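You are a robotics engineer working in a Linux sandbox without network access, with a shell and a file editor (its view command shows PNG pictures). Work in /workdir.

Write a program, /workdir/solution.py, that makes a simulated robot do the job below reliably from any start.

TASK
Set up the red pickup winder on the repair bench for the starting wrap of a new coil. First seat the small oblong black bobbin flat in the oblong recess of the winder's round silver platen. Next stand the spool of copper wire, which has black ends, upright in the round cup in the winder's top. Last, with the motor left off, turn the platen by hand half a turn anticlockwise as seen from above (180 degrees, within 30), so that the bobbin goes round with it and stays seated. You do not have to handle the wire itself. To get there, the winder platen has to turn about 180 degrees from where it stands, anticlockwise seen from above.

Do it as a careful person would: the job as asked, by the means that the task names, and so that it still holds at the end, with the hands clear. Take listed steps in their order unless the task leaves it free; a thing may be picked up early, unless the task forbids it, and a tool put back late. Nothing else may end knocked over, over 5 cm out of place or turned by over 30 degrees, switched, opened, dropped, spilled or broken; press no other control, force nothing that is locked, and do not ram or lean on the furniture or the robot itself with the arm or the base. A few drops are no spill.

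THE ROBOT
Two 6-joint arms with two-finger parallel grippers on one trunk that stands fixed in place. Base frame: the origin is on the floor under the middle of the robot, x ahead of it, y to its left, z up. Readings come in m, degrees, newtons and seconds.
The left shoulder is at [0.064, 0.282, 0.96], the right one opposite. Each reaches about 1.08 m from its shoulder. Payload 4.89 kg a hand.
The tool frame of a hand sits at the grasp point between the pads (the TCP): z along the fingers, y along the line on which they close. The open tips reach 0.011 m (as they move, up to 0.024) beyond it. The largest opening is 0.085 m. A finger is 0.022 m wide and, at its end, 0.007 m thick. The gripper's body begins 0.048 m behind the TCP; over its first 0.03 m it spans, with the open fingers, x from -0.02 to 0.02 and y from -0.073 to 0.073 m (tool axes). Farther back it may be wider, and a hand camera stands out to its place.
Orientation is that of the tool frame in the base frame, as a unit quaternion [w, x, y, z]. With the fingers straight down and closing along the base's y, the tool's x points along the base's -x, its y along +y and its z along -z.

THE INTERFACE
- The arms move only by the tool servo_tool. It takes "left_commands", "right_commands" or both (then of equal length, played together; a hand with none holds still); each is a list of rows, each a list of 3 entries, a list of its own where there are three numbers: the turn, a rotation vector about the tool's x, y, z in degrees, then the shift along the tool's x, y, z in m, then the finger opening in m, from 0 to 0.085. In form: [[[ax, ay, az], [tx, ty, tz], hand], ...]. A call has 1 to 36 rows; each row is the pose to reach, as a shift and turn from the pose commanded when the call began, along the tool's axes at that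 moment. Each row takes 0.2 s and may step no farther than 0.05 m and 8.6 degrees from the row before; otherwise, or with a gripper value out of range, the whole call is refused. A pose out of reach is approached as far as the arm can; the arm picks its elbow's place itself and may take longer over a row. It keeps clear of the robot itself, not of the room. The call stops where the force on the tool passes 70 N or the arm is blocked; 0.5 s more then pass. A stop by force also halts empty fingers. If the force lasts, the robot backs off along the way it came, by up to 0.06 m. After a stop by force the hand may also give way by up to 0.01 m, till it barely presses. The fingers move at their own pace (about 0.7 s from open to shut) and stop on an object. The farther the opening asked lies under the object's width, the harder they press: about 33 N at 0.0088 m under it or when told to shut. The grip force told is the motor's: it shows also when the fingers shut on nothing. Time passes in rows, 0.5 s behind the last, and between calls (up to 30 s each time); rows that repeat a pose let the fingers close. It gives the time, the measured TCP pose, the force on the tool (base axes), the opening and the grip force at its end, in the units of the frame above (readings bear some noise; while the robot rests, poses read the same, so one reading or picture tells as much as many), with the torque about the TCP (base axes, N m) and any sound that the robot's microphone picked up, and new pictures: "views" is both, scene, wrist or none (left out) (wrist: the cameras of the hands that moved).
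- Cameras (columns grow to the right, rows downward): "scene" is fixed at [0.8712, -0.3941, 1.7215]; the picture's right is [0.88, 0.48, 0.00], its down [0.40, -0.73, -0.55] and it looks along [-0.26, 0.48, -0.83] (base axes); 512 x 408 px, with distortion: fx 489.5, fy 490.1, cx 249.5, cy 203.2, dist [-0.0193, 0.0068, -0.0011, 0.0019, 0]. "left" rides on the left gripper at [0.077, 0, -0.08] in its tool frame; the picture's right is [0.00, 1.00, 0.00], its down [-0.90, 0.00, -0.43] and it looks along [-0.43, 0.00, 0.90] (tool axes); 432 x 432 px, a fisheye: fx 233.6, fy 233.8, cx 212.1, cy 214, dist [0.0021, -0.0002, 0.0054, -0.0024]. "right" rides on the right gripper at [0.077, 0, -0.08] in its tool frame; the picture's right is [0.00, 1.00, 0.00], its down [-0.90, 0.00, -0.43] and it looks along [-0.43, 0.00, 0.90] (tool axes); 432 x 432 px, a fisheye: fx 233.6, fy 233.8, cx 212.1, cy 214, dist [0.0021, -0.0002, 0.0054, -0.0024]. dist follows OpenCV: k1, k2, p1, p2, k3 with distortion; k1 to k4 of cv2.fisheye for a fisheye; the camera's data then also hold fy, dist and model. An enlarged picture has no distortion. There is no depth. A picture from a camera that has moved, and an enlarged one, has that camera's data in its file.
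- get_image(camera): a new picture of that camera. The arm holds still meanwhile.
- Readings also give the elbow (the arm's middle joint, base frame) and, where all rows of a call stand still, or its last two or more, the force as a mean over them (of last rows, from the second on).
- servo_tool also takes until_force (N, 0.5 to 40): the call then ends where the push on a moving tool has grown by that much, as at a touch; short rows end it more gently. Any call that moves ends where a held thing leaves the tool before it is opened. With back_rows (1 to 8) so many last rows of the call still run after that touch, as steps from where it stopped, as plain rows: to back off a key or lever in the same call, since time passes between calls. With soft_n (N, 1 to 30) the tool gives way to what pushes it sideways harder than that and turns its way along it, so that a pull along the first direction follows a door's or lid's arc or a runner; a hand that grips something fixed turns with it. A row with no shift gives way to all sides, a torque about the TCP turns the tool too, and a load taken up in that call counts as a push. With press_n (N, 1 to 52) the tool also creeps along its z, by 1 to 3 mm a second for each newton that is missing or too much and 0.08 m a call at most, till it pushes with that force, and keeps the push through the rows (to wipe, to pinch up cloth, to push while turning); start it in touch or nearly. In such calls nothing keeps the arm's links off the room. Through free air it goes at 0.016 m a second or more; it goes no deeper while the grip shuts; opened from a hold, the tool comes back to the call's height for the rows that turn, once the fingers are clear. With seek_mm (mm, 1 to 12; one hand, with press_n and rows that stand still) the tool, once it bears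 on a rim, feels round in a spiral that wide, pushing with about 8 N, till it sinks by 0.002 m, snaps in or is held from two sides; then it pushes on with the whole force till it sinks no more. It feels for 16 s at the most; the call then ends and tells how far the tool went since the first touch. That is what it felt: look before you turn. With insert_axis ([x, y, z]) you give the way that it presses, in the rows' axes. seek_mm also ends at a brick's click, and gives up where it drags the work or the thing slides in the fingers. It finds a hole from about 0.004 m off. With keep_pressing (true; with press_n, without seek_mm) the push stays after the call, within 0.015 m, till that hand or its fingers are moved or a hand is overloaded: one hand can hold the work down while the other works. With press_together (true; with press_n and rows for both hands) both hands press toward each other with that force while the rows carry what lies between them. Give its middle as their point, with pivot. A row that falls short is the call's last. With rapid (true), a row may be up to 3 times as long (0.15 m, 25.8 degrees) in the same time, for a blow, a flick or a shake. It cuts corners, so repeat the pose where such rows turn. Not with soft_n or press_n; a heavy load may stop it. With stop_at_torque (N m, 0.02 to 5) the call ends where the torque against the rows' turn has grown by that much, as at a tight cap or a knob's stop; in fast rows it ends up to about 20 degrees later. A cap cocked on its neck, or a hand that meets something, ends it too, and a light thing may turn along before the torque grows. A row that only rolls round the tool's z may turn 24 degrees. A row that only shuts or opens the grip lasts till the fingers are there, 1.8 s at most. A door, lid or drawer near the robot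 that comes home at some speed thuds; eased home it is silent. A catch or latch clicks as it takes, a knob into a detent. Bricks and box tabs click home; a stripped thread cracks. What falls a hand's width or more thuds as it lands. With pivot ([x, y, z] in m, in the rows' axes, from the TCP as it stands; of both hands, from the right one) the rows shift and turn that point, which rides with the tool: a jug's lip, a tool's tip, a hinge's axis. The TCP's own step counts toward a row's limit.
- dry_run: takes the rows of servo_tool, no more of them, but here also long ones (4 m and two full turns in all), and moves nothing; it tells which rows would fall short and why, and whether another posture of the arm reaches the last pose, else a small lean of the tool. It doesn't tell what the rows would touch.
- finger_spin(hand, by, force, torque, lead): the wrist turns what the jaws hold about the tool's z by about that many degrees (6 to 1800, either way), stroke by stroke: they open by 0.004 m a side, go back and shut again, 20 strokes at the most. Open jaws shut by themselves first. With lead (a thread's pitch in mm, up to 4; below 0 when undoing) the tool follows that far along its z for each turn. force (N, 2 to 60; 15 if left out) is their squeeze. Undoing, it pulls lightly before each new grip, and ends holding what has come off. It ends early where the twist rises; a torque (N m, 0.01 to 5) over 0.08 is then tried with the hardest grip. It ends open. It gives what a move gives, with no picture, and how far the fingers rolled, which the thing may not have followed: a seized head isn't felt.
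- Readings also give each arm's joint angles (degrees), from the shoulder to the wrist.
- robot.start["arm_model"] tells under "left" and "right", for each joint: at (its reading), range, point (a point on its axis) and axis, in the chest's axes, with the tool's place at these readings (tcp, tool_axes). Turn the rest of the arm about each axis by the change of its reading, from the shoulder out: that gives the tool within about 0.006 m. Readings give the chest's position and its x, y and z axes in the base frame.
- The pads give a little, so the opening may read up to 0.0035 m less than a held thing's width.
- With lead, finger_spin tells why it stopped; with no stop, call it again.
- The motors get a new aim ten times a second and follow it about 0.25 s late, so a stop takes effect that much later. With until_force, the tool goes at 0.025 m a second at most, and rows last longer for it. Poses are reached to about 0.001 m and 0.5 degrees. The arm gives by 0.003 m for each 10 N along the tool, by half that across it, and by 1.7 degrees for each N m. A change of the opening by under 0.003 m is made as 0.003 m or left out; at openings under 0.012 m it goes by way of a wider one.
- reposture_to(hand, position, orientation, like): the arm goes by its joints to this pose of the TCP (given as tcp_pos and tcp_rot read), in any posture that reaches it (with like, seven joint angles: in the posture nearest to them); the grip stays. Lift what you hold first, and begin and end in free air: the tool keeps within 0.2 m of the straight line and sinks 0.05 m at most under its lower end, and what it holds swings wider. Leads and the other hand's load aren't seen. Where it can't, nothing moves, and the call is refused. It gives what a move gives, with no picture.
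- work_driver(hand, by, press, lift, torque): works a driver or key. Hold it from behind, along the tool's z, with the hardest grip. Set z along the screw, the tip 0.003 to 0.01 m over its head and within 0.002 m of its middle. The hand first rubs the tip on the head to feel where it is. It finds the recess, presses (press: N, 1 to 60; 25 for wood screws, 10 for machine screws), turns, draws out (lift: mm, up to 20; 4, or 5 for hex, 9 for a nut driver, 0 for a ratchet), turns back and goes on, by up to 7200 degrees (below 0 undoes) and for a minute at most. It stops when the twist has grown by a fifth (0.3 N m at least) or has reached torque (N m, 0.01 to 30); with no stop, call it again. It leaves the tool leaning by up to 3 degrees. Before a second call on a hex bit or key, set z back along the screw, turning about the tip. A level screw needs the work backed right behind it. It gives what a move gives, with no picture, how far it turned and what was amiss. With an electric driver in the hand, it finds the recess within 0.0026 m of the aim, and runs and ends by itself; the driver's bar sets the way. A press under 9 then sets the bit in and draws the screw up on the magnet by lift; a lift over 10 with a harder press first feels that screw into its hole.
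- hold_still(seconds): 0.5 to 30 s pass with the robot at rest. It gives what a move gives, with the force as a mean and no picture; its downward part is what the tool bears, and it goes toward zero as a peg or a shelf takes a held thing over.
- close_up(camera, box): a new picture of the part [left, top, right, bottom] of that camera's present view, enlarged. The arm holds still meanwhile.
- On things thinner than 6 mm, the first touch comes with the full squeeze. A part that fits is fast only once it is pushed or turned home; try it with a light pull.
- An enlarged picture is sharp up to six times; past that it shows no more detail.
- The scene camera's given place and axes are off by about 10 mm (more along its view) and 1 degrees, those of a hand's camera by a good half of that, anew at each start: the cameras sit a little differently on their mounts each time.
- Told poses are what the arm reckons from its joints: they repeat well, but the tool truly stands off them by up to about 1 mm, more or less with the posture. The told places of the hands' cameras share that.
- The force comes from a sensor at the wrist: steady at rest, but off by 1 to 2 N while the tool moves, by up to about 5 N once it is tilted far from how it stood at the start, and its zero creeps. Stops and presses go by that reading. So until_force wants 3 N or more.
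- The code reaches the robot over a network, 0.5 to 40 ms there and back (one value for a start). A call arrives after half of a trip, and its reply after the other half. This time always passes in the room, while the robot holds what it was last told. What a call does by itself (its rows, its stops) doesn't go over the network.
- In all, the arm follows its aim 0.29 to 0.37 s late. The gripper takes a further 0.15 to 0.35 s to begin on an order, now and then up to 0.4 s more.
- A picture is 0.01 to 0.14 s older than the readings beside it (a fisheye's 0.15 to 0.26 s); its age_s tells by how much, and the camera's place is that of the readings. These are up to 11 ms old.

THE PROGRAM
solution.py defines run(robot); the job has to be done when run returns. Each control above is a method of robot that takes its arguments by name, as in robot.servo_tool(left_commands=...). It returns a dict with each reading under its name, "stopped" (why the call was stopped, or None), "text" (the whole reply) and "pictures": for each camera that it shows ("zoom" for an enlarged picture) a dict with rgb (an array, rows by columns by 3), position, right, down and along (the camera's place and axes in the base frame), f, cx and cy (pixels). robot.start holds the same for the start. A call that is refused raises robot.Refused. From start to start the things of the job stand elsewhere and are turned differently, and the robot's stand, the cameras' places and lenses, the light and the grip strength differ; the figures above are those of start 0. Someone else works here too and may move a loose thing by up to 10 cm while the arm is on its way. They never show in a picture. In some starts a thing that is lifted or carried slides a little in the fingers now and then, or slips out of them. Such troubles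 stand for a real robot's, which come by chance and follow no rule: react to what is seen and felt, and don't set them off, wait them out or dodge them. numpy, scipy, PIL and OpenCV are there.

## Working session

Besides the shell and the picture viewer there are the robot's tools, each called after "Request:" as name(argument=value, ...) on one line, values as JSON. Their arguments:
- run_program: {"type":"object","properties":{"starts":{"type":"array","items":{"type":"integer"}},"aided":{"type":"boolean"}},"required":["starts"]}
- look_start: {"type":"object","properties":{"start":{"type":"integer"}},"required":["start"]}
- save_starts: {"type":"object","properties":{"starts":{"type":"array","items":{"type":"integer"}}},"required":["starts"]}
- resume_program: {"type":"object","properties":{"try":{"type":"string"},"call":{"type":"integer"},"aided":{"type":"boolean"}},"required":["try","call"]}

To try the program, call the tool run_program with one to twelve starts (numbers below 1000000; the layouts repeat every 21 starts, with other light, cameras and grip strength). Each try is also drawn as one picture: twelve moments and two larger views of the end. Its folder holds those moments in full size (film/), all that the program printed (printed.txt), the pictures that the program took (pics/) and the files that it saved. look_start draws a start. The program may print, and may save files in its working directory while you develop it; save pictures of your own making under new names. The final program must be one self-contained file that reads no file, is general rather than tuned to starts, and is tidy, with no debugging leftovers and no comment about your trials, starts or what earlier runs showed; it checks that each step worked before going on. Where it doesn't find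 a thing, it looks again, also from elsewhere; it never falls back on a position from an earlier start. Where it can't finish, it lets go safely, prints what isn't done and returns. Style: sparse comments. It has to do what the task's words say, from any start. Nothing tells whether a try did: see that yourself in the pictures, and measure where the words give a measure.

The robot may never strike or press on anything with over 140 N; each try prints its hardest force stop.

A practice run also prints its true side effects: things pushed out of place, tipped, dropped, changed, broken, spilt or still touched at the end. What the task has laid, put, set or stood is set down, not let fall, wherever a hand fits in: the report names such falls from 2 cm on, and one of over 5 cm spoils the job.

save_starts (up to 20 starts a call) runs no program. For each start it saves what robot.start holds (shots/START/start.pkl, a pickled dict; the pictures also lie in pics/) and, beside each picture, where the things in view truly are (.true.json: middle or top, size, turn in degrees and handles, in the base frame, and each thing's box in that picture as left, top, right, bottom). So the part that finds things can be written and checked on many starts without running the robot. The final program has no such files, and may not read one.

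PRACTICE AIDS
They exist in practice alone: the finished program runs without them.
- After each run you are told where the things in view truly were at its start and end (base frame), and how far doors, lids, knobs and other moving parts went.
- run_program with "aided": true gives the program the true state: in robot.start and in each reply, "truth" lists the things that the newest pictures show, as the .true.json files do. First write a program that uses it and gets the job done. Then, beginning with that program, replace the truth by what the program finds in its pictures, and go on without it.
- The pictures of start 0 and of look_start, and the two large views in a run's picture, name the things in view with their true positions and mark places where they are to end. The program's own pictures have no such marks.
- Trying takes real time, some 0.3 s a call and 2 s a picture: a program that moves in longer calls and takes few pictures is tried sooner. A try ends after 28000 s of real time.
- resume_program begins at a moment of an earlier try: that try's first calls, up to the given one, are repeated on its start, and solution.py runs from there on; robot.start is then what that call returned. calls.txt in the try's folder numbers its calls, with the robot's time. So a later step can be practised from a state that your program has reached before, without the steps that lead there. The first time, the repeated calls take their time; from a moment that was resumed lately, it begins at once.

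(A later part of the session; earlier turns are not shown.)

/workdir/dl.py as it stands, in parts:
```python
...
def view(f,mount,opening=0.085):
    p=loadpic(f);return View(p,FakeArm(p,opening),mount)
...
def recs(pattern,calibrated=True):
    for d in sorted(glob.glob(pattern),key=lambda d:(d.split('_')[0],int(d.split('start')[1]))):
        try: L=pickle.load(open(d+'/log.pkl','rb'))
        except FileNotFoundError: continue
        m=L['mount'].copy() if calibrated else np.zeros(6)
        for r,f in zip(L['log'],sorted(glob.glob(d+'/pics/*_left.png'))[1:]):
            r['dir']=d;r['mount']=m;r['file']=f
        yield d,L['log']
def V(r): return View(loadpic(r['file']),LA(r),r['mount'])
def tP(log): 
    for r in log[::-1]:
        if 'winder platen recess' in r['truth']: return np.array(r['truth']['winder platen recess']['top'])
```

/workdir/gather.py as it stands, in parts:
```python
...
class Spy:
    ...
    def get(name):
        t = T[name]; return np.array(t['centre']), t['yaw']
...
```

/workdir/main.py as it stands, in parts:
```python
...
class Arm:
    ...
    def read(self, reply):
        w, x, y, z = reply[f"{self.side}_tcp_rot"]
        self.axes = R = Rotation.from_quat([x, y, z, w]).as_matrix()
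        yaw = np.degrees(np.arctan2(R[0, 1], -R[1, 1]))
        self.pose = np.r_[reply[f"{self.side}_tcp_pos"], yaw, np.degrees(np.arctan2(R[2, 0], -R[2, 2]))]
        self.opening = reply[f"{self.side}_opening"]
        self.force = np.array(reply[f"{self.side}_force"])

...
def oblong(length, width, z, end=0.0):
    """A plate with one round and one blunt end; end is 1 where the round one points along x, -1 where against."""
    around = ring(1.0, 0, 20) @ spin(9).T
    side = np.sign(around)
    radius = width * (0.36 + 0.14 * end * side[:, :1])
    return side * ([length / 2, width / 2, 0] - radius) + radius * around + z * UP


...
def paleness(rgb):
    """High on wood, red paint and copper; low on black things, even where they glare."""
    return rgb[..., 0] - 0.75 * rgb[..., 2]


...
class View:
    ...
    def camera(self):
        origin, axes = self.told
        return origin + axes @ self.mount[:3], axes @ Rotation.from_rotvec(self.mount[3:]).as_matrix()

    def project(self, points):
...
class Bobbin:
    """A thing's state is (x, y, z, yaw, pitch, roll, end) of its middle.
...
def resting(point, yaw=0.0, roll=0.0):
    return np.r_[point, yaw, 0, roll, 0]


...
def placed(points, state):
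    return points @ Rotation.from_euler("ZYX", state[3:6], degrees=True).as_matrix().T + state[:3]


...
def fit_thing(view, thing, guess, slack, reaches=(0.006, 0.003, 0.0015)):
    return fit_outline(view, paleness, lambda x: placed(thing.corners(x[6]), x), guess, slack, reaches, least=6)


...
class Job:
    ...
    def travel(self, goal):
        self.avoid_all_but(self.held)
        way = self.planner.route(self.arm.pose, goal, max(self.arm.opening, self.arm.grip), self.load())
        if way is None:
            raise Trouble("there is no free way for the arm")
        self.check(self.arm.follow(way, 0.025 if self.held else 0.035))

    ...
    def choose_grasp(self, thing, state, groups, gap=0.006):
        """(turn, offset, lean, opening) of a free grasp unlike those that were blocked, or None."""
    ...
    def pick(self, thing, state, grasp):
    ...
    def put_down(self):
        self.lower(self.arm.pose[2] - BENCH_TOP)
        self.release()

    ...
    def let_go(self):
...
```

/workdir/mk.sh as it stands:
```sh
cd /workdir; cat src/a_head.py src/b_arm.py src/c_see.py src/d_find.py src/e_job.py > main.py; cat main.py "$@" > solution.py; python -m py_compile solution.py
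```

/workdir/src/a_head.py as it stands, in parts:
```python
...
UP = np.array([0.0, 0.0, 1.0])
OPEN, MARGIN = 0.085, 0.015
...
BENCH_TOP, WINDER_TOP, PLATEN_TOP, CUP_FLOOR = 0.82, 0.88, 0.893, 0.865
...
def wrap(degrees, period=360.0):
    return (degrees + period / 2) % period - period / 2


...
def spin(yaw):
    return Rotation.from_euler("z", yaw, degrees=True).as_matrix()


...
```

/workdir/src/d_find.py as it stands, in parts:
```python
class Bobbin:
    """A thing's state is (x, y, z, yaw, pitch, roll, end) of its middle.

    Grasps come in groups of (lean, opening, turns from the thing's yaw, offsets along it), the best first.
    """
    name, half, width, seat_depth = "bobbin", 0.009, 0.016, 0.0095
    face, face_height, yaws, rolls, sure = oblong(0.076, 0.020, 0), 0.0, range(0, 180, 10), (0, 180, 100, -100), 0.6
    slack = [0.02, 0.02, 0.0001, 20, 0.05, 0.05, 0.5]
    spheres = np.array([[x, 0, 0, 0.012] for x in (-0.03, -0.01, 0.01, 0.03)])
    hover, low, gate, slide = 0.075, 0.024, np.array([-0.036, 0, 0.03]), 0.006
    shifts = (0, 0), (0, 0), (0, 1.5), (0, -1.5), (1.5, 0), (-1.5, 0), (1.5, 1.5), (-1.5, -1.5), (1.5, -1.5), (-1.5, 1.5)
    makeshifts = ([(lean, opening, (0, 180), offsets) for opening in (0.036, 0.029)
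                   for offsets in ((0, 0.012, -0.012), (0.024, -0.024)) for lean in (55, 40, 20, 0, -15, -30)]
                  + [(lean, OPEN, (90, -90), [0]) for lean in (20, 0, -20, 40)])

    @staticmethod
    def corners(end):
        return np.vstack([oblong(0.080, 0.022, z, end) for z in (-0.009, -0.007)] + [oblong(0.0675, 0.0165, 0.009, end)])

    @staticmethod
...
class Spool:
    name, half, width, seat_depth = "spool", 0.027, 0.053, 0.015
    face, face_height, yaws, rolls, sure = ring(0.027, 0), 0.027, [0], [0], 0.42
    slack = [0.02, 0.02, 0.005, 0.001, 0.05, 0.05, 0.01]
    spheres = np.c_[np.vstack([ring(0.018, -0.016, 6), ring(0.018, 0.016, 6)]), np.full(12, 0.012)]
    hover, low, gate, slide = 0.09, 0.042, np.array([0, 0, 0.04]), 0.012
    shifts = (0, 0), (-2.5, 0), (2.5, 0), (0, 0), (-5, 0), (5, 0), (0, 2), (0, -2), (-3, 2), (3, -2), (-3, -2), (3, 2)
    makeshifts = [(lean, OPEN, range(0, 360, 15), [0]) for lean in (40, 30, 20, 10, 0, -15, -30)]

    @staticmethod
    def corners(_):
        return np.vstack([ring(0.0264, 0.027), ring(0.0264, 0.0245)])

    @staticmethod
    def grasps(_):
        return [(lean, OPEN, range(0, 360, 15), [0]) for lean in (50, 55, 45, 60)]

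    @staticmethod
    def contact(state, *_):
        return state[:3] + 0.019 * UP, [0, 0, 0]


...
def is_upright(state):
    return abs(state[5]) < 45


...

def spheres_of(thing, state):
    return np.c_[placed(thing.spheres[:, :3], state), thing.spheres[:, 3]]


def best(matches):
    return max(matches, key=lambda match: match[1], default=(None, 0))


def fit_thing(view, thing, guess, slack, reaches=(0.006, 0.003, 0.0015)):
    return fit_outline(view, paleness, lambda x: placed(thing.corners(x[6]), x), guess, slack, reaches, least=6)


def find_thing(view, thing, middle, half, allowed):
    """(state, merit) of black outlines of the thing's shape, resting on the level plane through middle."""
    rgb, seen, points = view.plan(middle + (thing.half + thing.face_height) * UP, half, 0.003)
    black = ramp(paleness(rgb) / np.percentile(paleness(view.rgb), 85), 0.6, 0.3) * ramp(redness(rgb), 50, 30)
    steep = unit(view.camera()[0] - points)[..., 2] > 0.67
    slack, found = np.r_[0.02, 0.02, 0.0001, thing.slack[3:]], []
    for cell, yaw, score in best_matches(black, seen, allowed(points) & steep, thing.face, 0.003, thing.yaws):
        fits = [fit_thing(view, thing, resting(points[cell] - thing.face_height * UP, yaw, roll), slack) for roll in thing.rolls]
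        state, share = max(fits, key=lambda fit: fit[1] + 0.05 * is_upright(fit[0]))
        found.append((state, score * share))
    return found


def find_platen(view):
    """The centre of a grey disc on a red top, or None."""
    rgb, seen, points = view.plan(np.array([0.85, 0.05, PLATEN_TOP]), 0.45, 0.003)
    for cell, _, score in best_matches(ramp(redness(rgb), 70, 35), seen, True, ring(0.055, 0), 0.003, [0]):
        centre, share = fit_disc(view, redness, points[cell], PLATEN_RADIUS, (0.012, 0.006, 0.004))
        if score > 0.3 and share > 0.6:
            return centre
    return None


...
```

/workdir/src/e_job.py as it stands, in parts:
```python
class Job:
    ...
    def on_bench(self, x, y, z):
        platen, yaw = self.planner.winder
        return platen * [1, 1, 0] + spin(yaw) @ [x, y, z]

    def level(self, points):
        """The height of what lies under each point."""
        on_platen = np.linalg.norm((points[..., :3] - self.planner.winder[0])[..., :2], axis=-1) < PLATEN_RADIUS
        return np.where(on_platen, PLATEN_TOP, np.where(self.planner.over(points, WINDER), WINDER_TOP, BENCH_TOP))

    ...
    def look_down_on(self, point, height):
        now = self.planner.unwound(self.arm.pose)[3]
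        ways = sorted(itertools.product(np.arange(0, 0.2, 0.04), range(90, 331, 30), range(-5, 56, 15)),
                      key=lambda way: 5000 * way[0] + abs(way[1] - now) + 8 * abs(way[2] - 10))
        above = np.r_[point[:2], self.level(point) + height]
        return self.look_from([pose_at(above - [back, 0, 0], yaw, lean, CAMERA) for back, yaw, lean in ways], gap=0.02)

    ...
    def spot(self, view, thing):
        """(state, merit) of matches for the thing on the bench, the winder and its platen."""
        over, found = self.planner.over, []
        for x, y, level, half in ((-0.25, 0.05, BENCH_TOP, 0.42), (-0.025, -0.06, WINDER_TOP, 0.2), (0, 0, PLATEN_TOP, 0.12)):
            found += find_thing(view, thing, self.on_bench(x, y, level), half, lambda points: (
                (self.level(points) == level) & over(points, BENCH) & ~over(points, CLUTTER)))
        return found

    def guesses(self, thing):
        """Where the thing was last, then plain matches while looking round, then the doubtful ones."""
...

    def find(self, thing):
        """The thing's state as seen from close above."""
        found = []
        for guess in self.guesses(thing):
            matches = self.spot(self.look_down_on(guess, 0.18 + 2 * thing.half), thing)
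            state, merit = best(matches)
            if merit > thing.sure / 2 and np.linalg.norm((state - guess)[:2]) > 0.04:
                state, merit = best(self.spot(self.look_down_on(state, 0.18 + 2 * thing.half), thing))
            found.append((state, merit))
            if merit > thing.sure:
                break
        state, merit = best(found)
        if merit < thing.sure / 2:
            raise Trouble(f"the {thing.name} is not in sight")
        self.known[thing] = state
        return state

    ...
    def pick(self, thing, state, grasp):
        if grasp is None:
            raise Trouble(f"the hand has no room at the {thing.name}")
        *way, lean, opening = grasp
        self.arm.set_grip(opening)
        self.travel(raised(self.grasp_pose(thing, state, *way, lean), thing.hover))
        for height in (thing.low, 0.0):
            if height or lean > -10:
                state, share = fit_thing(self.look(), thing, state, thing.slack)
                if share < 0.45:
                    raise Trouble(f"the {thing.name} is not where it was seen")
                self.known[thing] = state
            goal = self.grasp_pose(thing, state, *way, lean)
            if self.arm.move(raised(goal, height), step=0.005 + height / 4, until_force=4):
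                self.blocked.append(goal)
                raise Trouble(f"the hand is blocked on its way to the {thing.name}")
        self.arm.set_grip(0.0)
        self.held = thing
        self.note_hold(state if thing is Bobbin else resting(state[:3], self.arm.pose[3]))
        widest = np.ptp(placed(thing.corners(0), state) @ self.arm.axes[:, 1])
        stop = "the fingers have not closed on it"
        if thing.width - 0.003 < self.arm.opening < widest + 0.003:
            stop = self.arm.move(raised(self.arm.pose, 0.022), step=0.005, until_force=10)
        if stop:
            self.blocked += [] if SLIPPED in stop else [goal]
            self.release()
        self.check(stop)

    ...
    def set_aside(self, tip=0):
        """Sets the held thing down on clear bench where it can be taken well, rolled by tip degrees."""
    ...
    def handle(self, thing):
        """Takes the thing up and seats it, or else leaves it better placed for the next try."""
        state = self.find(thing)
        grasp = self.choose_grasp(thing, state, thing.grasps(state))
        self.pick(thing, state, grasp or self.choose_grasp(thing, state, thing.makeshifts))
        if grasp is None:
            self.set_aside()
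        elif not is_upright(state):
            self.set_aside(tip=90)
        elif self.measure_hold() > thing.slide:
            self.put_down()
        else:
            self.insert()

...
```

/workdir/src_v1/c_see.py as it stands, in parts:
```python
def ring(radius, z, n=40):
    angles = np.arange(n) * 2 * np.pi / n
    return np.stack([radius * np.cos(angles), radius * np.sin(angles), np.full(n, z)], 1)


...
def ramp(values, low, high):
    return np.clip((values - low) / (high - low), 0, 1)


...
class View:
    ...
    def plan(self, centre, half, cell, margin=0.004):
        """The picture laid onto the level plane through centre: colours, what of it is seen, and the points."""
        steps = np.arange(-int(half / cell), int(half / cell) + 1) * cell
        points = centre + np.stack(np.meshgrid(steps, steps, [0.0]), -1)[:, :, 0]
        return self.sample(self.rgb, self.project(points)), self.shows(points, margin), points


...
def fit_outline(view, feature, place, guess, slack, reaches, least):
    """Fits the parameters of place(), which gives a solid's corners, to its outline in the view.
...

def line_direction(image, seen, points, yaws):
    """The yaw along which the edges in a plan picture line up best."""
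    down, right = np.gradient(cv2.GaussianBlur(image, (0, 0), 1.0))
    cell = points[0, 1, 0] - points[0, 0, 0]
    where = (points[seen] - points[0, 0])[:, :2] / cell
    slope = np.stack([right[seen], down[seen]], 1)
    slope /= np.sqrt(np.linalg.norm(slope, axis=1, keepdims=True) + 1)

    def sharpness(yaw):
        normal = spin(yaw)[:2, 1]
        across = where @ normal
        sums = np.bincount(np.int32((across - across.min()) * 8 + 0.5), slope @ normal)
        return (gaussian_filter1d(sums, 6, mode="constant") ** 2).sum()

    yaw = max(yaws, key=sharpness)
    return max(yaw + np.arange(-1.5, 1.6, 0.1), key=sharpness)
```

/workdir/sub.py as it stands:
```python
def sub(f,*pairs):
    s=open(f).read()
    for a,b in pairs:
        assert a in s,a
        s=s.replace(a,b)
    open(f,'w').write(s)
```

View /workdir/pics/a.png

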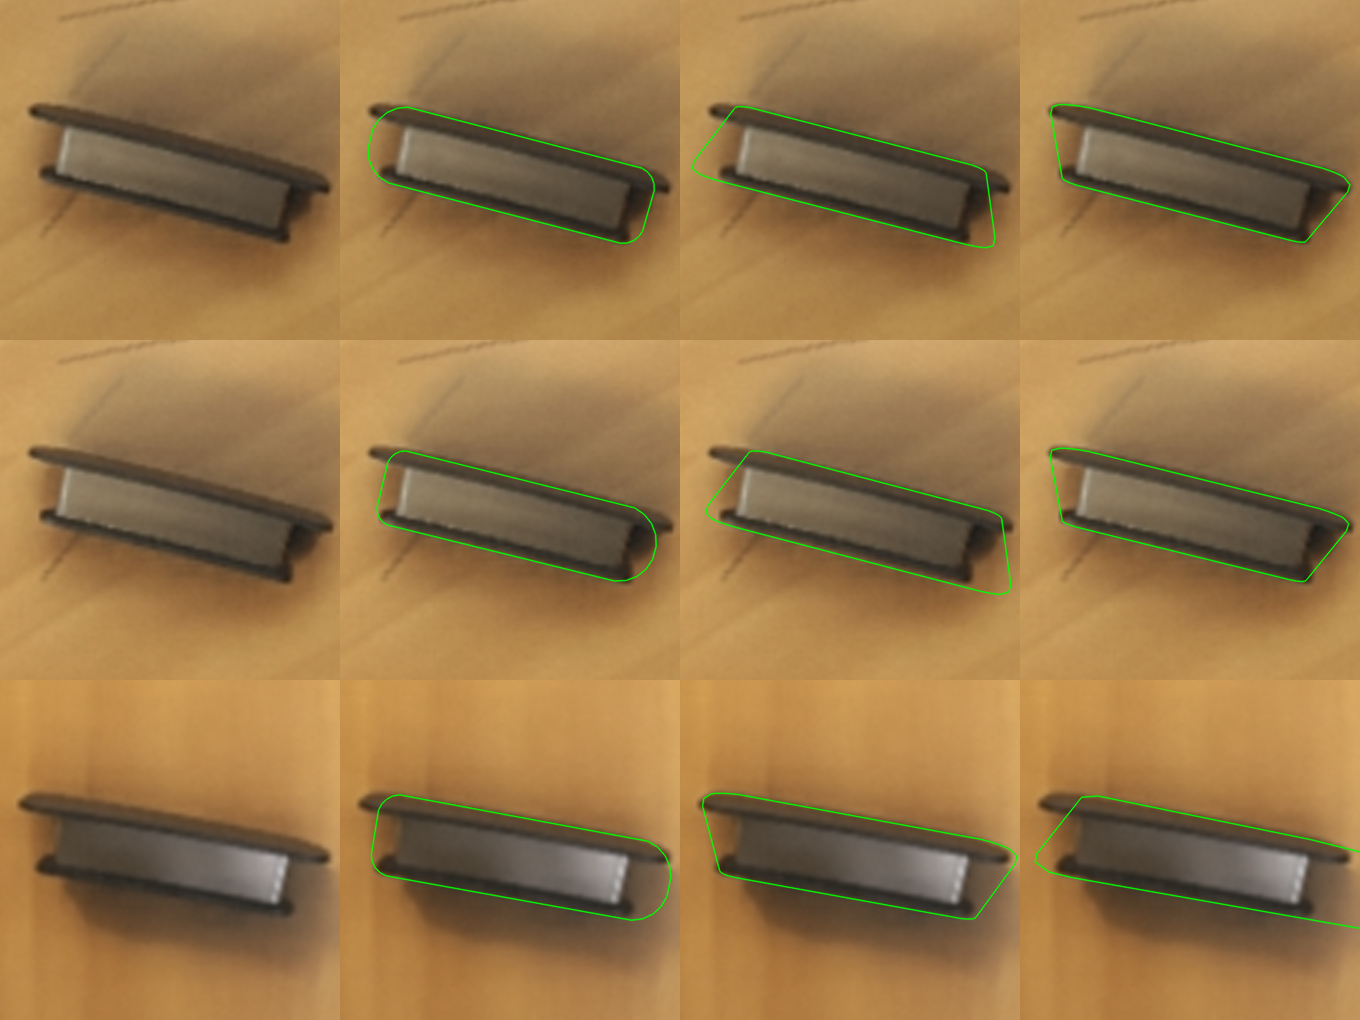

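```bash
cd /workdir; cat > t19.py <<'E'
from dl import *
import sys
def parts(end):
    plate=lambda l,w,zs,e:np.vstack([oblong(l,w,z,e) for z in zs])
    return [plate(0.080,0.022,(-0.009,-0.007),end),plate(0.061,0.008,(-0.007,0.007),0),plate(0.0675,0.0165,(0.007,0.009),end)]
def likeness(view,state):
    shape=np.zeros(np.array(view.rgb.shape[:2])*3,np.uint8)
    for part in parts(state[6]):
        cv2.fillConvexPoly(shape,np.int32(cv2.convexHull(np.float32(view.project(placed(part,state))))*3+1.5),255)
    shape=cv2.GaussianBlur(cv2.resize(shape,view.rgb.shape[1::-1],interpolation=cv2.INTER_AREA),(0,0),0.8)
    near=cv2.dilate(shape,np.ones((9,9)))>0
    return -np.corrcoef(shape[near],paleness(view.rgb)[near])[0,1]
np.set_printoptions(precision=2)
for pat in sys.argv[1:]:
  for d,log in recs(pat):
    seen=set()
    for r in log:
        t=r['truth'].get(B)
        if r['tag'] in('find',) and t:
            v=V(r);c=np.array(t['centre'])
            key=tuple(c.round(2))
            if np.linalg.norm((v.camera()[0]-c)[:2])>0.07 or key in seen or v.camera()[0][2]-c[2]>0.23: continue
            seen.add(key);out=[];L=[]
            for roll in (0,180,100,-100):
                st,sh=fit_thing(v,Bobbin,resting(c,t['yaw'],roll),np.r_[0.02,0.02,0.0001,Bobbin.slack[3:]])
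                out.append(sh);L.append(likeness(v,st))
            print(d[5:],r['n'],t['tilt'],c[2].round(3),np.array(out),np.array(L),np.argmax(L),'%.3f'%(np.sort(L)[-1]-np.sort(L)[-2]))
E
OMP_NUM_THREADS=1 python t19.py 'runs/018_*' 'runs/015_*' 'runs/016_*' 'runs/017_*' 'runs/014_*' 2>&1 | head -70
```

```text
018_start1 27 0 0.829 [1.   1.   0.78 0.77] [0.94 0.94 0.81 0.81] 0 0.001
018_start1 41 101 0.83 [0.81 0.84 0.8  0.91] [0.72 0.73 0.7  0.78] 3 0.050
018_start14 27 0 0.829 [1.   1.   0.78 0.77] [0.91 0.91 0.77 0.78] 1 0.000
018_start14 41 101 0.83 [0.9  0.9  0.88 0.79] [0.75 0.76 0.78 0.71] 2 0.024
016_start3 30 0 0.829 [1.   1.   0.78 0.79] [0.9  0.9  0.78 0.78] 1 0.003
016_start7 27 0 0.829 [1.   1.   0.79 0.79] [0.97 0.97 0.84 0.84] 0 0.000
016_start14 27 0 0.829 [1.   1.   0.79 0.8 ] [0.91 0.91 0.77 0.77] 0 0.001
017_start21 27 0 0.829 [1.   1.   0.78 0.79] [0.93 0.93 0.8  0.8 ] 1 0.000
017_start22 27 0 0.829 [1.   1.   0.78 0.77] [0.96 0.96 0.83 0.83] 0 0.001
017_start22 41 0 0.829 [1.   1.   0.78 0.8 ] [0.96 0.96 0.82 0.82] 1 0.000
017_start23 27 0 0.829 [1.   1.   0.79 0.77] [0.94 0.94 0.8  0.81] 1 0.003
017_start23 45 14 0.897 [0.89 0.58 0.71 0.77] [0.84 0.71 0.73 0.75] 0 0.087
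017_start23 61 0 0.889 [0.84 0.82 0.49 0.65] [0.82 0.81 0.67 0.73] 0 0.011
017_start24 27 0 0.829 [1.   1.   0.76 0.77] [0.91 0.91 0.79 0.79] 1 0.001
017_start24 41 0 0.883 [0.51 0.28 0.25 0.27] [0.53 0.52 0.43 0.47] 0 0.007
```

```bash
cd /workdir; python - <<'E'
from sub import sub
sub('t19.py',("out=[];L=[]","out=[];L=[];Z=[]"),("out.append(sh);","out.append(sh);Z.append(1000*(st[2]-c[2]));"),("np.array(L),np.argmax","np.array(L),np.round(Z),np.argmax"),(" or key in seen",""))
E
OMP_NUM_THREADS=1 python t19.py 'runs/018_*' 'runs/016_start3' 2>&1 | head -70; grep -l "tilt 1[0-9][0-9]" runs/*/out.txt; grep -h "LANDED" runs/015*/out.txt
```

```text
018_start1 27 0 0.829 [1.   1.   0.78 0.77] [0.94 0.94 0.81 0.81] [  0. -16.   0.   0.] 0 0.001
018_start1 41 101 0.83 [0.81 0.84 0.8  0.91] [0.72 0.73 0.7  0.78] [ -0. -19.   0.  -3.] 3 0.050
018_start1 45 101 0.83 [0.79 0.91 0.78 0.94] [0.72 0.75 0.76 0.75] [ -0. -26.  -0.  -6.] 2 0.001
018_start14 27 0 0.829 [1.   1.   0.78 0.77] [0.91 0.91 0.77 0.78] [ -0. -17.   0.   0.] 1 0.000
018_start14 41 101 0.83 [0.9  0.9  0.88 0.79] [0.75 0.76 0.78 0.71] [  0. -14.  -0.   0.] 2 0.024
016_start3 30 0 0.829 [1.   1.   0.78 0.79] [0.9  0.9  0.78 0.78] [ -0. -17.   0.   0.] 1 0.003
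runs/013_start7/out.txt
runs/015_start23/out.txt
runs/015_start24/out.txt
runs/015_start26/out.txt
runs/015_start33/out.txt
runs/018_start1/out.txt
runs/018_start14/out.txt
LANDED bobbin [-0.034 -0.007  0.901] yaw 104.0 tilt 0 call 38
LANDED bobbin [-0.035 -0.003  0.901] yaw 95.0 tilt 0 call 66
LANDED bobbin [-0.411 -0.02   0.829] yaw 93.0 tilt 0 call 94
LANDED spool [-0.167 -0.115  0.847] yaw -71.0 tilt 0 call 111
LANDED spool [-0.038 -0.13   0.907] yaw -139.0 tilt 0 call 130
LANDED spool [ 0.061 -0.149  0.902] yaw -77.0 tilt 90 call 147
LANDED bobbin [-0.457 -0.013  0.829] yaw -104.0 tilt 0 call 38
LANDED bobbin [-0.179 -0.113  0.829] yaw -101.0 tilt 0 call 55
LANDED bobbin [-0.179 -0.113  0.829] yaw -101.0 tilt 0 call 61
LANDED spool [-0.199 -0.128  0.847] yaw -115.0 tilt 0 call 78
LANDED spool [-0.251 -0.116  0.847] yaw -75.0 tilt 0 call 98
LANDED spool [ 0.025 -0.133  0.899] yaw 172.0 tilt 71 call 117
LANDED bobbin [-0.476  0.062  0.829] yaw -158.0 tilt 0 call 42
LANDED bobbin [-0.466 -0.03   0.829] yaw -109.0 tilt 0 call 59
LANDED bobbin [-0.203 -0.07   0.829] yaw 66.0 tilt 180 call 77
LANDED spool [ 0.028 -0.152  0.892] yaw 112.0 tilt 0 call 97
LANDED spool [ 0.028 -0.153  0.892] yaw 112.0 tilt 0 call 115
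LANDED spool [ 0.029 -0.15   0.899] yaw 105.0 tilt 17 call 133
LANDED bobbin [-0.167 -0.088  0.829] yaw 148.0 tilt 180 call 38
LANDED spool [-0.187 -0.169  0.847] yaw -66.0 tilt 90 call 57
LANDED bobbin [-0.136 -0.028  0.829] yaw -91.0 tilt 180 call 38
LANDED spool [-0.288 -0.157  0.847] yaw -37.0 tilt 0 call 57
LANDED spool [-0.182 -0.131  0.847] yaw -41.0 tilt 0 call 74
LANDED spool [-0.272 -0.114  0.847] yaw -14.0 tilt 180 call 93
LANDED bobbin [-0.166 -0.116  0.829] yaw 55.0 tilt 0 call 39
LANDED bobbin [-0.167 -0.116  0.829] yaw 56.0 tilt 0 call 58
LANDED bobbin [-0.159 -0.095  0.829] yaw -129.0 tilt 0 call 76
LANDED spool [ 0.061 -0.153  0.902] yaw 89.0 tilt 90 call 94
LANDED bobbin [-0.442 -0.182  0.829] yaw 166.0 tilt 0 call 40
LANDED bobbin [-0.118 -0.077  0.889] yaw -112.0 tilt 180 call 57
LANDED spool [ 0.005 -0.193  0.902] yaw 167.0 tilt 90 call 76
LANDED bobbin [-0.513 -0.151  0.829] yaw 36.0 tilt 0 call 38
LANDED bobbin [-0.208 -0.164  0.829] yaw -112.0 tilt 0 call 56
LANDED bobbin [-0.207 -0.119  0.829] yaw 44.0 tilt 0 call 75
LANDED spool [ 0.04  -0.145  0.899] yaw -107.0 tilt 73 call 93
```

```bash
cd /workdir; cat > t19.py <<'E'
from dl import *
import sys,time
def parts(end):
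    plate=lambda l,w,zs,e:np.vstack([oblong(l,w,z,e) for z in zs])
    return [plate(0.080,0.022,(-0.009,-0.0065),end),plate(0.059,0.008,(-0.007,0.007),0),plate(0.0675,0.0165,(0.0065,0.009),end)]
def likeness(view,state):
    corner=np.round(view.project(state[:3]))-70
    shape=np.zeros((420,420),np.uint8)
    for part in parts(state[6]):
        cv2.fillConvexPoly(shape,np.int32(cv2.convexHull(np.float32(view.project(placed(part,state))-corner))*3+1.5),255)
    shape=cv2.GaussianBlur(np.float32(shape),(0,0),2.5)[1::3,1::3]
    near=np.uint8(cv2.dilate(shape,np.ones((7,7)))>20)
    patch=cv2.getRectSubPix(paleness(view.rgb),(156,156),corner+69.5)
    return -cv2.matchTemplate(patch,shape,cv2.TM_CCOEFF_NORMED,mask=near).min()
np.set_printoptions(precision=2)
for pat in sys.argv[1:]:
  for d,log in recs(pat):
    seen=set()
    for r in log:
        t=r['truth'].get(B)
        if t and r['held'] is None and (t['tilt']>30 or r['tag']=='find'):
            v=V(r);c=np.array(t['centre'])
            key=tuple(c.round(2))
            if np.linalg.norm((v.camera()[0]-c)[:2])>0.1 or (key in seen and t['tilt']<30) or v.camera()[0][2]-c[2]>0.33: continue
            seen.add(key)
            st,sh=fit_thing(v,Bobbin,resting(c,t['yaw']),np.r_[0.02,0.02,0.0001,Bobbin.slack[3:]])
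            t0=time.time()
            L=[likeness(v,np.r_[st[:2],c[2],st[3],0,roll,st[6]]) for roll in (0,180,100,-100)]
            print(d[5:],r['n'],r['tag'],t['tilt'],c[2].round(3),(v.camera()[0][2]-c[2]).round(2),np.array(L),np.argmax(L),'%.3f'%(np.sort(L)[-1]-np.sort(L)[-2]),'dz %.0f'%(1000*(st[2]-c[2])),'%.2fs'%(time.time()-t0))
E
OMP_NUM_THREADS=1 python t19.py 'runs/018_*' 'runs/015_*' 'runs/013_start7' 'runs/016_*' 'runs/017_*' 2>&1 | head -70
```

```text
018_start1 27 find 0 0.829 0.18 [0.94 0.83 0.78 0.8 ] 0 0.107 dz 0 0.12s
018_start1 41 find 101 0.83 0.18 [0.71 0.67 0.71 0.77] 3 0.053 dz -0 0.11s
018_start1 45 find 101 0.83 0.18 [0.73 0.66 0.72 0.76] 3 0.032 dz -0 0.11s
018_start14 27 find 0 0.829 0.18 [0.91 0.78 0.74 0.74] 0 0.131 dz -0 0.11s
018_start14 41 find 101 0.83 0.18 [0.74 0.69 0.78 0.72] 2 0.041 dz 0 0.11s
015_start24 45 pick 180 0.829 0.24 [0.6  0.58 0.6  0.6 ] 0 0.001 dz 0 0.15s
015_start24 47 pick 180 0.829 0.19 [0.21 0.19 0.18 0.08] 0 0.029 dz -0 0.11s
015_start24 49 pick 180 0.829 0.15 [0.55 0.58 0.56 0.56] 1 0.024 dz -0 0.11s
015_start24 59 _run 180 0.829 0.33 [0.88 0.89 0.81 0.78] 1 0.011 dz 0 0.11s
015_start33 57 _run 180 0.889 0.26 [0.8  0.82 0.73 0.66] 1 0.017 dz 0 0.11s
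015_start33 59 _run 180 0.889 0.27 [0.82 0.83 0.72 0.71] 1 0.008 dz 0 0.11s
015_start33 76 _run 180 0.889 0.27 [0.81 0.84 0.75 0.73] 1 0.023 dz -0 0.11s
015_start33 78 _run 180 0.889 0.25 [0.81 0.84 0.75 0.73] 1 0.028 dz -0 0.11s
013_start7 54 search 180 0.889 0.28 [0.61 0.62 0.58 0.55] 1 0.014 dz 0 0.12s
013_start7 59 pick 180 0.889 0.22 [0.55 0.57 0.52 0.47] 1 0.017 dz 0 0.11s
013_start7 61 pick 180 0.889 0.19 [0.51 0.52 0.45 0.46] 1 0.014 dz 0 0.11s
013_start7 65 search 180 0.889 0.28 [0.64 0.66 0.6  0.58] 1 0.024 dz 0 0.11s
016_start3 30 find 0 0.829 0.19 [0.91 0.8  0.75 0.76] 0 0.110 dz -0 0.11s
016_start7 27 find 0 0.829 0.2 [0.97 0.86 0.82 0.82] 0 0.108 dz -0 0.11s
016_start14 27 find 0 0.829 0.18 [0.91 0.78 0.74 0.75] 0 0.130 dz -0 0.11s
017_start21 27 find 0 0.829 0.19 [0.93 0.83 0.79 0.78] 0 0.105 dz -0 0.11s
017_start22 27 find 0 0.829 0.19 [0.96 0.85 0.8  0.81] 0 0.114 dz -0 0.11s
017_start22 41 find 0 0.829 0.19 [0.96 0.84 0.8  0.81] 0 0.121 dz -0 0.11s
017_start23 27 find 0 0.829 0.2 [0.94 0.82 0.77 0.78] 0 0.120 dz -0 0.11s
017_start23 43 find 14 0.897 0.2 [0.81 0.78 0.71 0.66] 0 0.037 dz -0 0.11s
017_start23 61 find 0 0.889 0.2 [0.83 0.79 0.69 0.71] 0 0.041 dz -0 0.11s
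017_start24 27 find 0 0.829 0.19 [0.92 0.8  0.76 0.76] 0 0.121 dz -0 0.11s
017_start24 41 find 0 0.883 0.14 [0.52 0.53 0.42 0.46] 1 0.005 dz -0 0.11s
```

```bash
cd /workdir; python - <<'E'
from sub import sub
sub('src/c_see.py',("""def line_direction(""",'''def match_silhouette(view, parts, centre, cell=0.0005):
    """The level shift at which the silhouette of these convex parts best covers something black, and how well."""
    origin, shape = view.camera()[0], np.zeros((221, 221), np.float32)
    for part in parts:
        cast = origin + (part - origin) * (centre[2] - origin[2]) / (part[:, 2:] - origin[2])
        cv2.fillConvexPoly(shape, cv2.convexHull(np.int32((cast - centre)[:, :2] / cell + 110.5)), 1)
    near = np.uint8(cv2.dilate(shape, np.ones((13, 13))))
    scores = -cv2.matchTemplate(paleness(view.plan(centre, 126.5 * cell, cell)[0]), cv2.GaussianBlur(shape, (0, 0), 1.5),
                                cv2.TM_CCOEFF_NORMED, mask=near)
    _, score, _, place = cv2.minMaxLoc(np.nan_to_num(scores, posinf=0))
    return (np.array(place) - 16) * cell, score


def line_direction('''))
sub('src/d_find.py',
("""    def corners(end):
        return np.vstack([oblong(0.080, 0.022, z, end) for z in (-0.009, -0.007)] + [oblong(0.0675, 0.0165, 0.009, end)])
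""","""    def parts(end):
        sizes = (0.080, 0.022, -0.009, -0.007), (0.059, 0.008, -0.007, 0.007), (0.0675, 0.0165, 0.007, 0.009)
        return [np.vstack([oblong(length, width, z, end) for z in heights]) for length, width, *heights in sizes]
"""),
("""    def corners(_):
        return np.vstack([ring(0.0264, 0.027), ring(0.0264, 0.0245)])
""","""    def parts(_):
        return [np.vstack([ring(0.0264, 0.027), ring(0.0264, 0.0245)])]
"""),
("""def spheres_of(""","""def parts_of(thing, state):
    return [placed(part, state) for part in thing.parts(state[6])]


def spheres_of("""),
("""    return fit_outline(view, paleness, lambda x: placed(thing.corners(x[6]), x), guess, slack, reaches, least=6)
""","""    state, share = fit_outline(view, paleness, lambda x: np.vstack(parts_of(thing, x)), guess, slack, reaches, least=6)
    if not is_upright(guess):
        state[:3] = guess[:3]
        state[:2] += match_silhouette(view, parts_of(thing, state), state[:3])[0]
    return state, share
"""),
("""        fits = [fit_thing(view, thing, resting(points[cell] - thing.face_height * UP, yaw, roll), slack) for roll in thing.rolls]
        state, share = max(fits, key=lambda fit: fit[1] + 0.05 * is_upright(fit[0]))
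        found.append((state, score * share))
""","""        state, share = fit_thing(view, thing, resting(points[cell] - thing.face_height * UP, yaw), slack)
        if thing is Bobbin and share > 0.5:
            lying = [np.r_[state[:2], middle[2] + thing.half, state[3:5], roll, state[6]] for roll in (0, 180, 100, -100)]
            lying = max(lying, key=lambda x: match_silhouette(view, parts_of(thing, x), x[:3])[1] - 0.012 * is_upright(x))
            state, share = (state, share) if is_upright(lying) else fit_thing(view, thing, lying, slack)
        found.append((state, score * share))
"""),
("face, face_height, yaws, rolls, sure = oblong(0.076, 0.020, 0), 0.0, range(0, 180, 10), (0, 180, 100, -100), 0.6","face, face_height, yaws, sure = oblong(0.076, 0.020, 0), 0.0, range(0, 180, 10), 0.6"),
("face, face_height, yaws, rolls, sure = ring(0.027, 0), 0.027, [0], [0], 0.42","face, face_height, yaws, sure = ring(0.027, 0), 0.027, [0], 0.42"))
sub('src/e_job.py',("placed(thing.corners(0), state) @","np.vstack(parts_of(thing, state)) @"),
("(0, 0, PLATEN_TOP, 0.12)):\n            found += find_thing(view, thing, self.on_bench(x, y, level), half,","(0, 0, PLATEN_TOP, 0.12)):\n            found += find_thing(view, thing, self.on_bench(x, y, level), half,"),
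("""            self.set_aside(tip=90)
""","""            self.set_aside(tip=90 if self.arm.opening > 0.074 else 0)
"""))
E
sh mk.sh; cat > t20.py <<'E'
from dl import *
import sys,time
np.set_printoptions(precision=1)
for pat in sys.argv[1:]:
  for d,log in recs(pat):
    seen=set()
    for r in log:
        t=r['truth'].get(B)
        if t and r['held'] is None and (t['tilt']>30 or r['tag']=='find' or (t['centre'][2]>0.88 and r['tag']!='is_seated')):
            v=V(r);c=np.array(t['centre'])
            key=tuple(c.round(2))
            if np.linalg.norm((v.camera()[0]-c)[:2])>0.1 or (key in seen and t['tilt']<30) or v.camera()[0][2]-c[2]>0.33: continue
            seen.add(key);t0=time.time()
            lv=BENCH_TOP if c[2]<0.86 else WINDER_TOP if np.linalg.norm((c-tP(log))[:2])>0.055 else PLATEN_TOP
            st,m=best(find_thing(v,Bobbin,np.r_[c[:2],lv],0.08,lambda _:True))
            print(d[5:],r['n'],r['tag'],t['tilt'],c[2].round(3),(v.camera()[0][2]-c[2]).round(2),'merit %.2f'%m,st is not None and (round(st[5]),(st[:3]-c)*1000@spin(st[3])),'%.2fs'%(time.time()-t0))
E
OMP_NUM_THREADS=1 python t20.py 'runs/018_*' 'runs/015_*' 'runs/013_start7' 'runs/017_start2[23]' 2>&1 | head -70
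```

```text
018_start1 27 find 0 0.829 0.18 merit 0.99 (0, array([-0.8, -0.9,  0. ])) 0.72s
018_start1 41 find 101 0.83 0.18 merit 0.58 (100, array([ 1.4, -0.3, -1. ])) 1.02s
018_start1 45 find 101 0.83 0.18 merit 0.62 (100, array([ 3.6, -0.6, -1. ])) 0.95s
018_start14 27 find 0 0.829 0.18 merit 0.93 (0, array([ 0.1,  1. , -0. ])) 0.73s
018_start14 41 find 101 0.83 0.18 merit 0.80 (100, array([ 1.4, -2.1, -1. ])) 0.98s
015_start21 38 _run 0 0.901 0.26 merit 0.61 (0, array([0.5, 0.8, 1. ])) 1.08s
015_start24 45 pick 180 0.829 0.24 merit 0.11 (0, array([-76.6,  43.5,   0. ])) 0.54s
015_start24 47 pick 180 0.829 0.19 merit 0.14 (0, array([-78.7,  37.5,   0. ])) 0.89s
015_start24 49 pick 180 0.829 0.15 merit 0.27 (0, array([-25.1,  -6.7,   0. ])) 0.94s
015_start24 59 _run 180 0.829 0.33 merit 0.80 (180, array([-1.3, -1.3,  0. ])) 1.21s
015_start33 57 _run 180 0.889 0.26 merit 0.81 (180, array([ 4.6, -1.1,  0. ])) 1.42s
015_start33 59 _run 180 0.889 0.27 merit 0.86 (180, array([ 3.8, -0.5,  0. ])) 1.83s
015_start33 76 _run 180 0.889 0.27 merit 0.82 (180, array([ 3.8, -0.4,  0. ])) 1.42s
015_start33 78 _run 180 0.889 0.25 merit 0.83 (180, array([ 2.7, -0.7,  0. ])) 1.87s
013_start7 54 search 180 0.889 0.28 merit 0.35 (0, array([-21.4,  10.3,   0. ])) 0.98s
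013_start7 59 pick 180 0.889 0.22 merit 0.35 (0, array([-23.7,   8.7,   0. ])) 0.53s
013_start7 61 pick 180 0.889 0.19 merit 0.17 (0, array([-9.4,  4.4,  0. ])) 0.53s
013_start7 65 search 180 0.889 0.28 merit 0.36 (0, array([-19.2,  11.7,   0. ])) 0.88s
017_start22 27 find 0 0.829 0.19 merit 1.00 (0, array([-0.1,  1. , -0. ])) 0.67s
017_start22 41 find 0 0.829 0.19 merit 1.00 (0, array([-0.6,  1.4, -0. ])) 0.67s
017_start22 92 turn 0 0.902 0.16 merit 0.33 (180, array([ 1.1, -2.6,  0. ])) 1.55s
017_start22 101 turn 0 0.902 0.16 merit 0.59 (180, array([0.3, 2.7, 0. ])) 1.49s
017_start23 27 find 0 0.829 0.2 merit 0.98 (0, array([-0.6,  1.2, -0. ])) 0.66s
017_start23 43 find 14 0.897 0.2 merit 0.68 (180, array([ 2.4,  0.3, -8. ])) 1.23s
017_start23 61 find 0 0.889 0.2 merit 0.73 (0, array([ 0.6,  0.1, -0. ])) 1.14s
```

```bash
cd /workdir; python - <<'E'
from sub import sub
sub('src/c_see.py',("""    scores = -cv2.matchTemplate(paleness(view.plan(centre, 126.5 * cell, cell)[0]), cv2.GaussianBlur(shape, (0, 0), 1.5),
                                cv2.TM_CCOEFF_NORMED, mask=near)
""","""    pale = paleness(view.plan(centre, 126.5 * cell, cell)[0])
    black = ramp(pale / np.percentile(pale, 70), 0.6, 0.3)
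    scores = cv2.matchTemplate(np.float32(black), cv2.GaussianBlur(shape, (0, 0), 1.5), cv2.TM_CCOEFF_NORMED, mask=near)
"""))
sub('src/d_find.py',("""        if thing is Bobbin and share > 0.5:
            lying = [np.r_[state[:2], middle[2] + thing.half, state[3:5], roll, state[6]] for roll in (0, 180, 100, -100)]
            lying = max(lying, key=lambda x: match_silhouette(view, parts_of(thing, x), x[:3])[1] - 0.012 * is_upright(x))
            state, share = (state, share) if is_upright(lying) else fit_thing(view, thing, lying, slack)
""",""),
("""def find_platen(""",'''def with_roll(view, state, level):
    """The bobbin's state with its roll: upright, upside down or on either side."""
    options = [np.r_[state[:2], level + Bobbin.half, state[3:5], roll, state[6]] for roll in (0, 180, 100, -100)]
    likeliest = max(options, key=lambda x: match_silhouette(view, parts_of(Bobbin, x), x[:3])[1] - 0.012 * is_upright(x))
    return state if is_upright(likeliest) else fit_thing(view, Bobbin, likeliest, Bobbin.slack)[0]


def find_platen('''))
sub('src/e_job.py',("""    def find(self, thing):
        \"\"\"The thing's state as seen from close above.\"\"\"
        found = []
        for guess in self.guesses(thing):
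            matches = self.spot(self.look_down_on(guess, 0.18 + 2 * thing.half), thing)
            state, merit = best(matches)
            if merit > thing.sure / 2 and np.linalg.norm((state - guess)[:2]) > 0.04:
                state, merit = best(self.spot(self.look_down_on(state, 0.18 + 2 * thing.half), thing))
""","""    def inspect(self, thing, guess):
        view = self.look_down_on(guess, 0.18 + 2 * thing.half)
        state, merit = best(self.spot(view, thing))
        if merit and thing is Bobbin and self.level(state) < PLATEN_TOP:
            state = with_roll(view, state, self.level(state))
        return state, merit

    def find(self, thing):
        \"\"\"The thing's state as seen from close above.\"\"\"
        found = []
        for guess in self.guesses(thing):
            state, merit = self.inspect(thing, guess)
            if merit > thing.sure / 2 and np.linalg.norm((state - guess)[:2]) > 0.04:
                state, merit = self.inspect(thing, state)
"""))
sub('t20.py',("            print(d","""            if st is None: continue
            L=[match_silhouette(v,parts_of(Bobbin,np.r_[st[:2],lv+0.009,st[3:5],roll,st[6]]),np.r_[st[:2],lv+0.009])[1] for roll in (0,180,100,-100)]
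            st=with_roll(v,st,lv)
            print(np.round(np.array(L)*100),d"""))
E
sh mk.sh; OMP_NUM_THREADS=1 python t20.py 'runs/018_*' 'runs/015_*' 'runs/013_start7' 'runs/017_start2[23]' 'runs/016*' 2>&1 | head -70
```

```text
[97. 83. 80. 81.] 018_start1 27 find 0 0.829 0.18 merit 0.99 (0, array([-0.8, -0.9,  0. ])) 0.93s
[73. 69. 79. 80.] 018_start1 41 find 101 0.83 0.18 merit 0.57 (-100, array([ 6.4, -0.3, -1. ])) 1.35s
[74. 68. 80. 80.] 018_start1 45 find 101 0.83 0.18 merit 0.60 (-100, array([ 7.8, -0.6, -1. ])) 1.26s
[91. 78. 76. 77.] 018_start14 27 find 0 0.829 0.18 merit 0.93 (0, array([ 0.1,  1. , -0. ])) 0.95s
[75. 69. 82. 77.] 018_start14 41 find 101 0.83 0.18 merit 0.79 (100, array([ 1.5, -2.5, -1. ])) 1.29s
[90. 83. 73. 74.] 015_start21 38 _run 0 0.901 0.26 merit 0.61 (0, array([0.5, 0.8, 1. ])) 1.39s
[32. 31. 39. 38.] 015_start24 45 pick 180 0.829 0.24 merit 0.11 (100, array([-73.5,  37.4,   0. ])) 1.54s
[35. 32. 43. 43.] 015_start24 47 pick 180 0.829 0.19 merit 0.14 (100, array([-68.2,  45.1,   0. ])) 1.89s
[56. 53. 54. 53.] 015_start24 49 pick 180 0.829 0.15 merit 0.27 (0, array([-25.1,  -6.7,   0. ])) 1.51s
[94. 95. 81. 75.] 015_start24 59 _run 180 0.829 0.33 merit 0.71 (180, array([-0.9, -1. ,  0. ])) 1.50s
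[87. 86. 72. 75.] 015_start33 57 _run 180 0.889 0.26 merit 0.72 (180, array([ 4.6, -1.1,  0. ])) 1.75s
[84. 84. 73. 74.] 015_start33 59 _run 180 0.889 0.27 merit 0.68 (180, array([ 3.6, -0.1,  0. ])) 1.62s
[84. 89. 77. 73.] 015_start33 76 _run 180 0.889 0.27 merit 0.68 (180, array([ 3.2, -0.1,  0. ])) 1.74s
[82. 88. 80. 72.] 015_start33 78 _run 180 0.889 0.25 merit 0.68 (180, array([ 3.1, -0.5,  0. ])) 1.63s
[66. 63. 58. 57.] 013_start7 54 search 180 0.889 0.28 merit 0.35 (0, array([-21.4,  10.3,   0. ])) 1.62s
[61. 61. 55. 54.] 013_start7 59 pick 180 0.889 0.22 merit 0.35 (180, array([-15.8,   9.4,   0. ])) 1.32s
[52. 53. 51. 49.] 013_start7 61 pick 180 0.889 0.19 merit 0.17 (180, array([-12.9,   8.8,   0. ])) 1.40s
[64. 60. 59. 55.] 013_start7 65 search 180 0.889 0.28 merit 0.36 (0, array([-19.2,  11.7,   0. ])) 1.49s
[97. 83. 81. 83.] 017_start22 27 find 0 0.829 0.19 merit 1.00 (0, array([-0.1,  1. , -0. ])) 0.96s
[97. 82. 82. 82.] 017_start22 41 find 0 0.829 0.19 merit 1.00 (0, array([-0.6,  1.4, -0. ])) 0.97s
[76. 90. 58. 79.] 017_start22 92 turn 0 0.902 0.16 merit 0.55 (180, array([ 1.1, -2.6,  0. ])) 1.84s
[66. 86. 74. 61.] 017_start22 101 turn 0 0.902 0.16 merit 0.59 (180, array([0.3, 2.7, 0. ])) 1.77s
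[95. 81. 79. 80.] 017_start23 27 find 0 0.829 0.2 merit 0.98 (0, array([-0.6,  1.2, -0. ])) 0.95s
[80. 81. 60. 72.] 017_start23 43 find 14 0.897 0.2 merit 0.65 (180, array([ 2.4,  0.3, -8. ])) 1.51s
[86. 77. 73. 74.] 017_start23 61 find 0 0.889 0.2 merit 0.73 (0, array([ 0.6,  0.1, -0. ])) 1.47s
[92. 80. 77. 77.] 016_start3 30 find 0 0.829 0.19 merit 0.95 (0, array([ 1.1,  0.1, -0. ])) 0.95s
[73. 84. 73. 56.] 016_start3 81 turn 0 0.902 0.16 merit 0.54 (180, array([0.1, 2.1, 0. ])) 1.65s
[97. 82. 81. 81.] 016_start7 27 find 0 0.829 0.2 merit 1.00 (0, array([-0.9,  1.9, -0. ])) 0.97s
[78. 89. 56. 77.] 016_start7 79 turn 0 0.902 0.17 merit 0.59 (180, array([ 0.7, -2.5,  0. ])) 1.84s
[91. 78. 76. 77.] 016_start14 27 find 0 0.829 0.18 merit 0.94 (0, array([-0.1,  0.5, -0. ])) 0.92s
[71. 88. 76. 59.] 016_start14 78 turn 0 0.902 0.16 merit 0.55 (180, array([0.4, 1.9, 0. ])) 1.81s
```

```bash
cd /workdir; python - <<'E'
from sub import sub
s=open('src/c_see.py').read()
a=s.index("    near = np.uint8(cv2.dilate(shape, np.ones((13"); b=s.index("    return (np.array(place) - 16)")
s=s[:a]+"""    edges = lambda image: cv2.GaussianBlur(image, (0, 0), 4) - cv2.GaussianBlur(image, (0, 0), 1.5)
    pale = paleness(view.plan(centre, 126.5 * cell, cell)[0])
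    _, score, _, place = cv2.minMaxLoc(cv2.matchTemplate(edges(pale), -edges(shape), cv2.TM_CCORR_NORMED))
"""+s[b:]
open('src/c_see.py','w').write(s)
E
sh mk.sh; OMP_NUM_THREADS=1 python t20.py 'runs/018_*' 'runs/015_*' 'runs/013_start7' 'runs/017_start2[23]' 'runs/016*' 2>&1 | grep -v "turn\|pick"
```

```text
[91. 53. 62. 63.] 018_start1 27 find 0 0.829 0.18 merit 0.99 (0, array([-0.8, -0.9,  0. ])) 0.68s
[57. 38. 68. 57.] 018_start1 41 find 101 0.83 0.18 merit 0.57 (100, array([-0.3,  0.1, -1. ])) 0.98s
[55. 33. 66. 55.] 018_start1 45 find 101 0.83 0.18 merit 0.60 (100, array([ 0.4, -0.3, -1. ])) 0.92s
[88. 52. 58. 60.] 018_start14 27 find 0 0.829 0.18 merit 0.93 (0, array([ 0.1,  1. , -0. ])) 0.67s
[52. 39. 71. 51.] 018_start14 41 find 101 0.83 0.18 merit 0.79 (100, array([ 0.1, -0.8, -1. ])) 0.96s
[25. 18. 20. 19.] 015_start21 38 _run 0 0.901 0.26 merit 0.61 (0, array([0.5, 0.8, 1. ])) 1.09s
[42. 46. 32. 28.] 015_start24 59 _run 180 0.829 0.33 merit 0.71 (180, array([0.1, 0.2, 0. ])) 1.17s
[51. 51. 32. 41.] 015_start33 57 _run 180 0.889 0.26 merit 0.72 (180, array([ 2.9, -0.7,  0. ])) 1.41s
[46. 47. 37. 38.] 015_start33 59 _run 180 0.889 0.27 merit 0.68 (180, array([2.5, 0. , 0. ])) 1.27s
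[41. 48. 33. 27.] 015_start33 76 _run 180 0.889 0.27 merit 0.68 (180, array([1.9, 0.5, 0. ])) 1.43s
[31. 40. 28. 23.] 015_start33 78 _run 180 0.889 0.25 merit 0.68 (180, array([0.7, 0.2, 0. ])) 1.33s
[28. 27. 17. 19.] 013_start7 54 search 180 0.889 0.28 merit 0.35 (0, array([-21.4,  10.3,   0. ])) 1.27s
[26. 23. 18. 15.] 013_start7 65 search 180 0.889 0.28 merit 0.36 (0, array([-19.2,  11.7,   0. ])) 1.18s
[91. 54. 63. 64.] 017_start22 27 find 0 0.829 0.19 merit 1.00 (0, array([-0.1,  1. , -0. ])) 0.67s
[89. 50. 64. 61.] 017_start22 41 find 0 0.829 0.19 merit 1.00 (0, array([-0.6,  1.4, -0. ])) 0.69s
[85. 51. 56. 60.] 017_start23 27 find 0 0.829 0.2 merit 0.98 (0, array([-0.6,  1.2, -0. ])) 0.65s
[49. 44. 27. 35.] 017_start23 43 find 14 0.897 0.2 merit 0.65 (0, array([-1. ,  2.4, -8. ])) 1.00s
[53. 37. 34. 31.] 017_start23 61 find 0 0.889 0.2 merit 0.73 (0, array([ 0.6,  0.1, -0. ])) 1.14s
[89. 54. 55. 60.] 016_start3 30 find 0 0.829 0.19 merit 0.95 (0, array([ 1.1,  0.1, -0. ])) 0.73s
[89. 50. 63. 61.] 016_start7 27 find 0 0.829 0.2 merit 1.00 (0, array([-0.9,  1.9, -0. ])) 0.70s
[88. 51. 59. 60.] 016_start14 27 find 0 0.829 0.18 merit 0.94 (0, array([-0.1,  0.5, -0. ])) 0.65s
```

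```bash
cd /workdir; sed -i 's/- 0.012 \* is_upright(x))/- 0.04 * is_upright(x))/' src/d_find.py; cat > tip.py <<'E'

_survey = Job.survey
def survey(self):
    _survey(self)
    want = TIPS
    for k in range(6):
        st = self.find(Bobbin)
        if abs(st[5]) > want - 30: break
        turns = (90, -90) if is_upright(st) else [t for t in (90, -90) if abs(wrap(st[5] + t)) > 135]
        g = self.choose_grasp(Bobbin, st, [(-35, OPEN, turns, [0])])
        try:
            if g is None:
                self.pick(Bobbin, st, self.choose_grasp(Bobbin, st, [(20, 0.036, (0, 180), [0])]))
                p = self.arm.pose; self.travel(np.r_[0.42, 0.03, p[2], p[3] + (100 if wrap(p[3] - 200) < 0 else -100), p[4]]); self.put_down()
            else:
                self.pick(Bobbin, st, g); self.set_aside(tip=90)
        except Trouble as t:
            print(t); self.let_go()
    print('TIPPED')
Job.survey = survey
Job.turn = lambda self: None
_put = Job.put
Job.put = lambda self, thing: _put(self, thing) if thing is Bobbin else None
TIPS = 180
E
sh mk.sh dev.py tip.py
```

```text
(no output)
```

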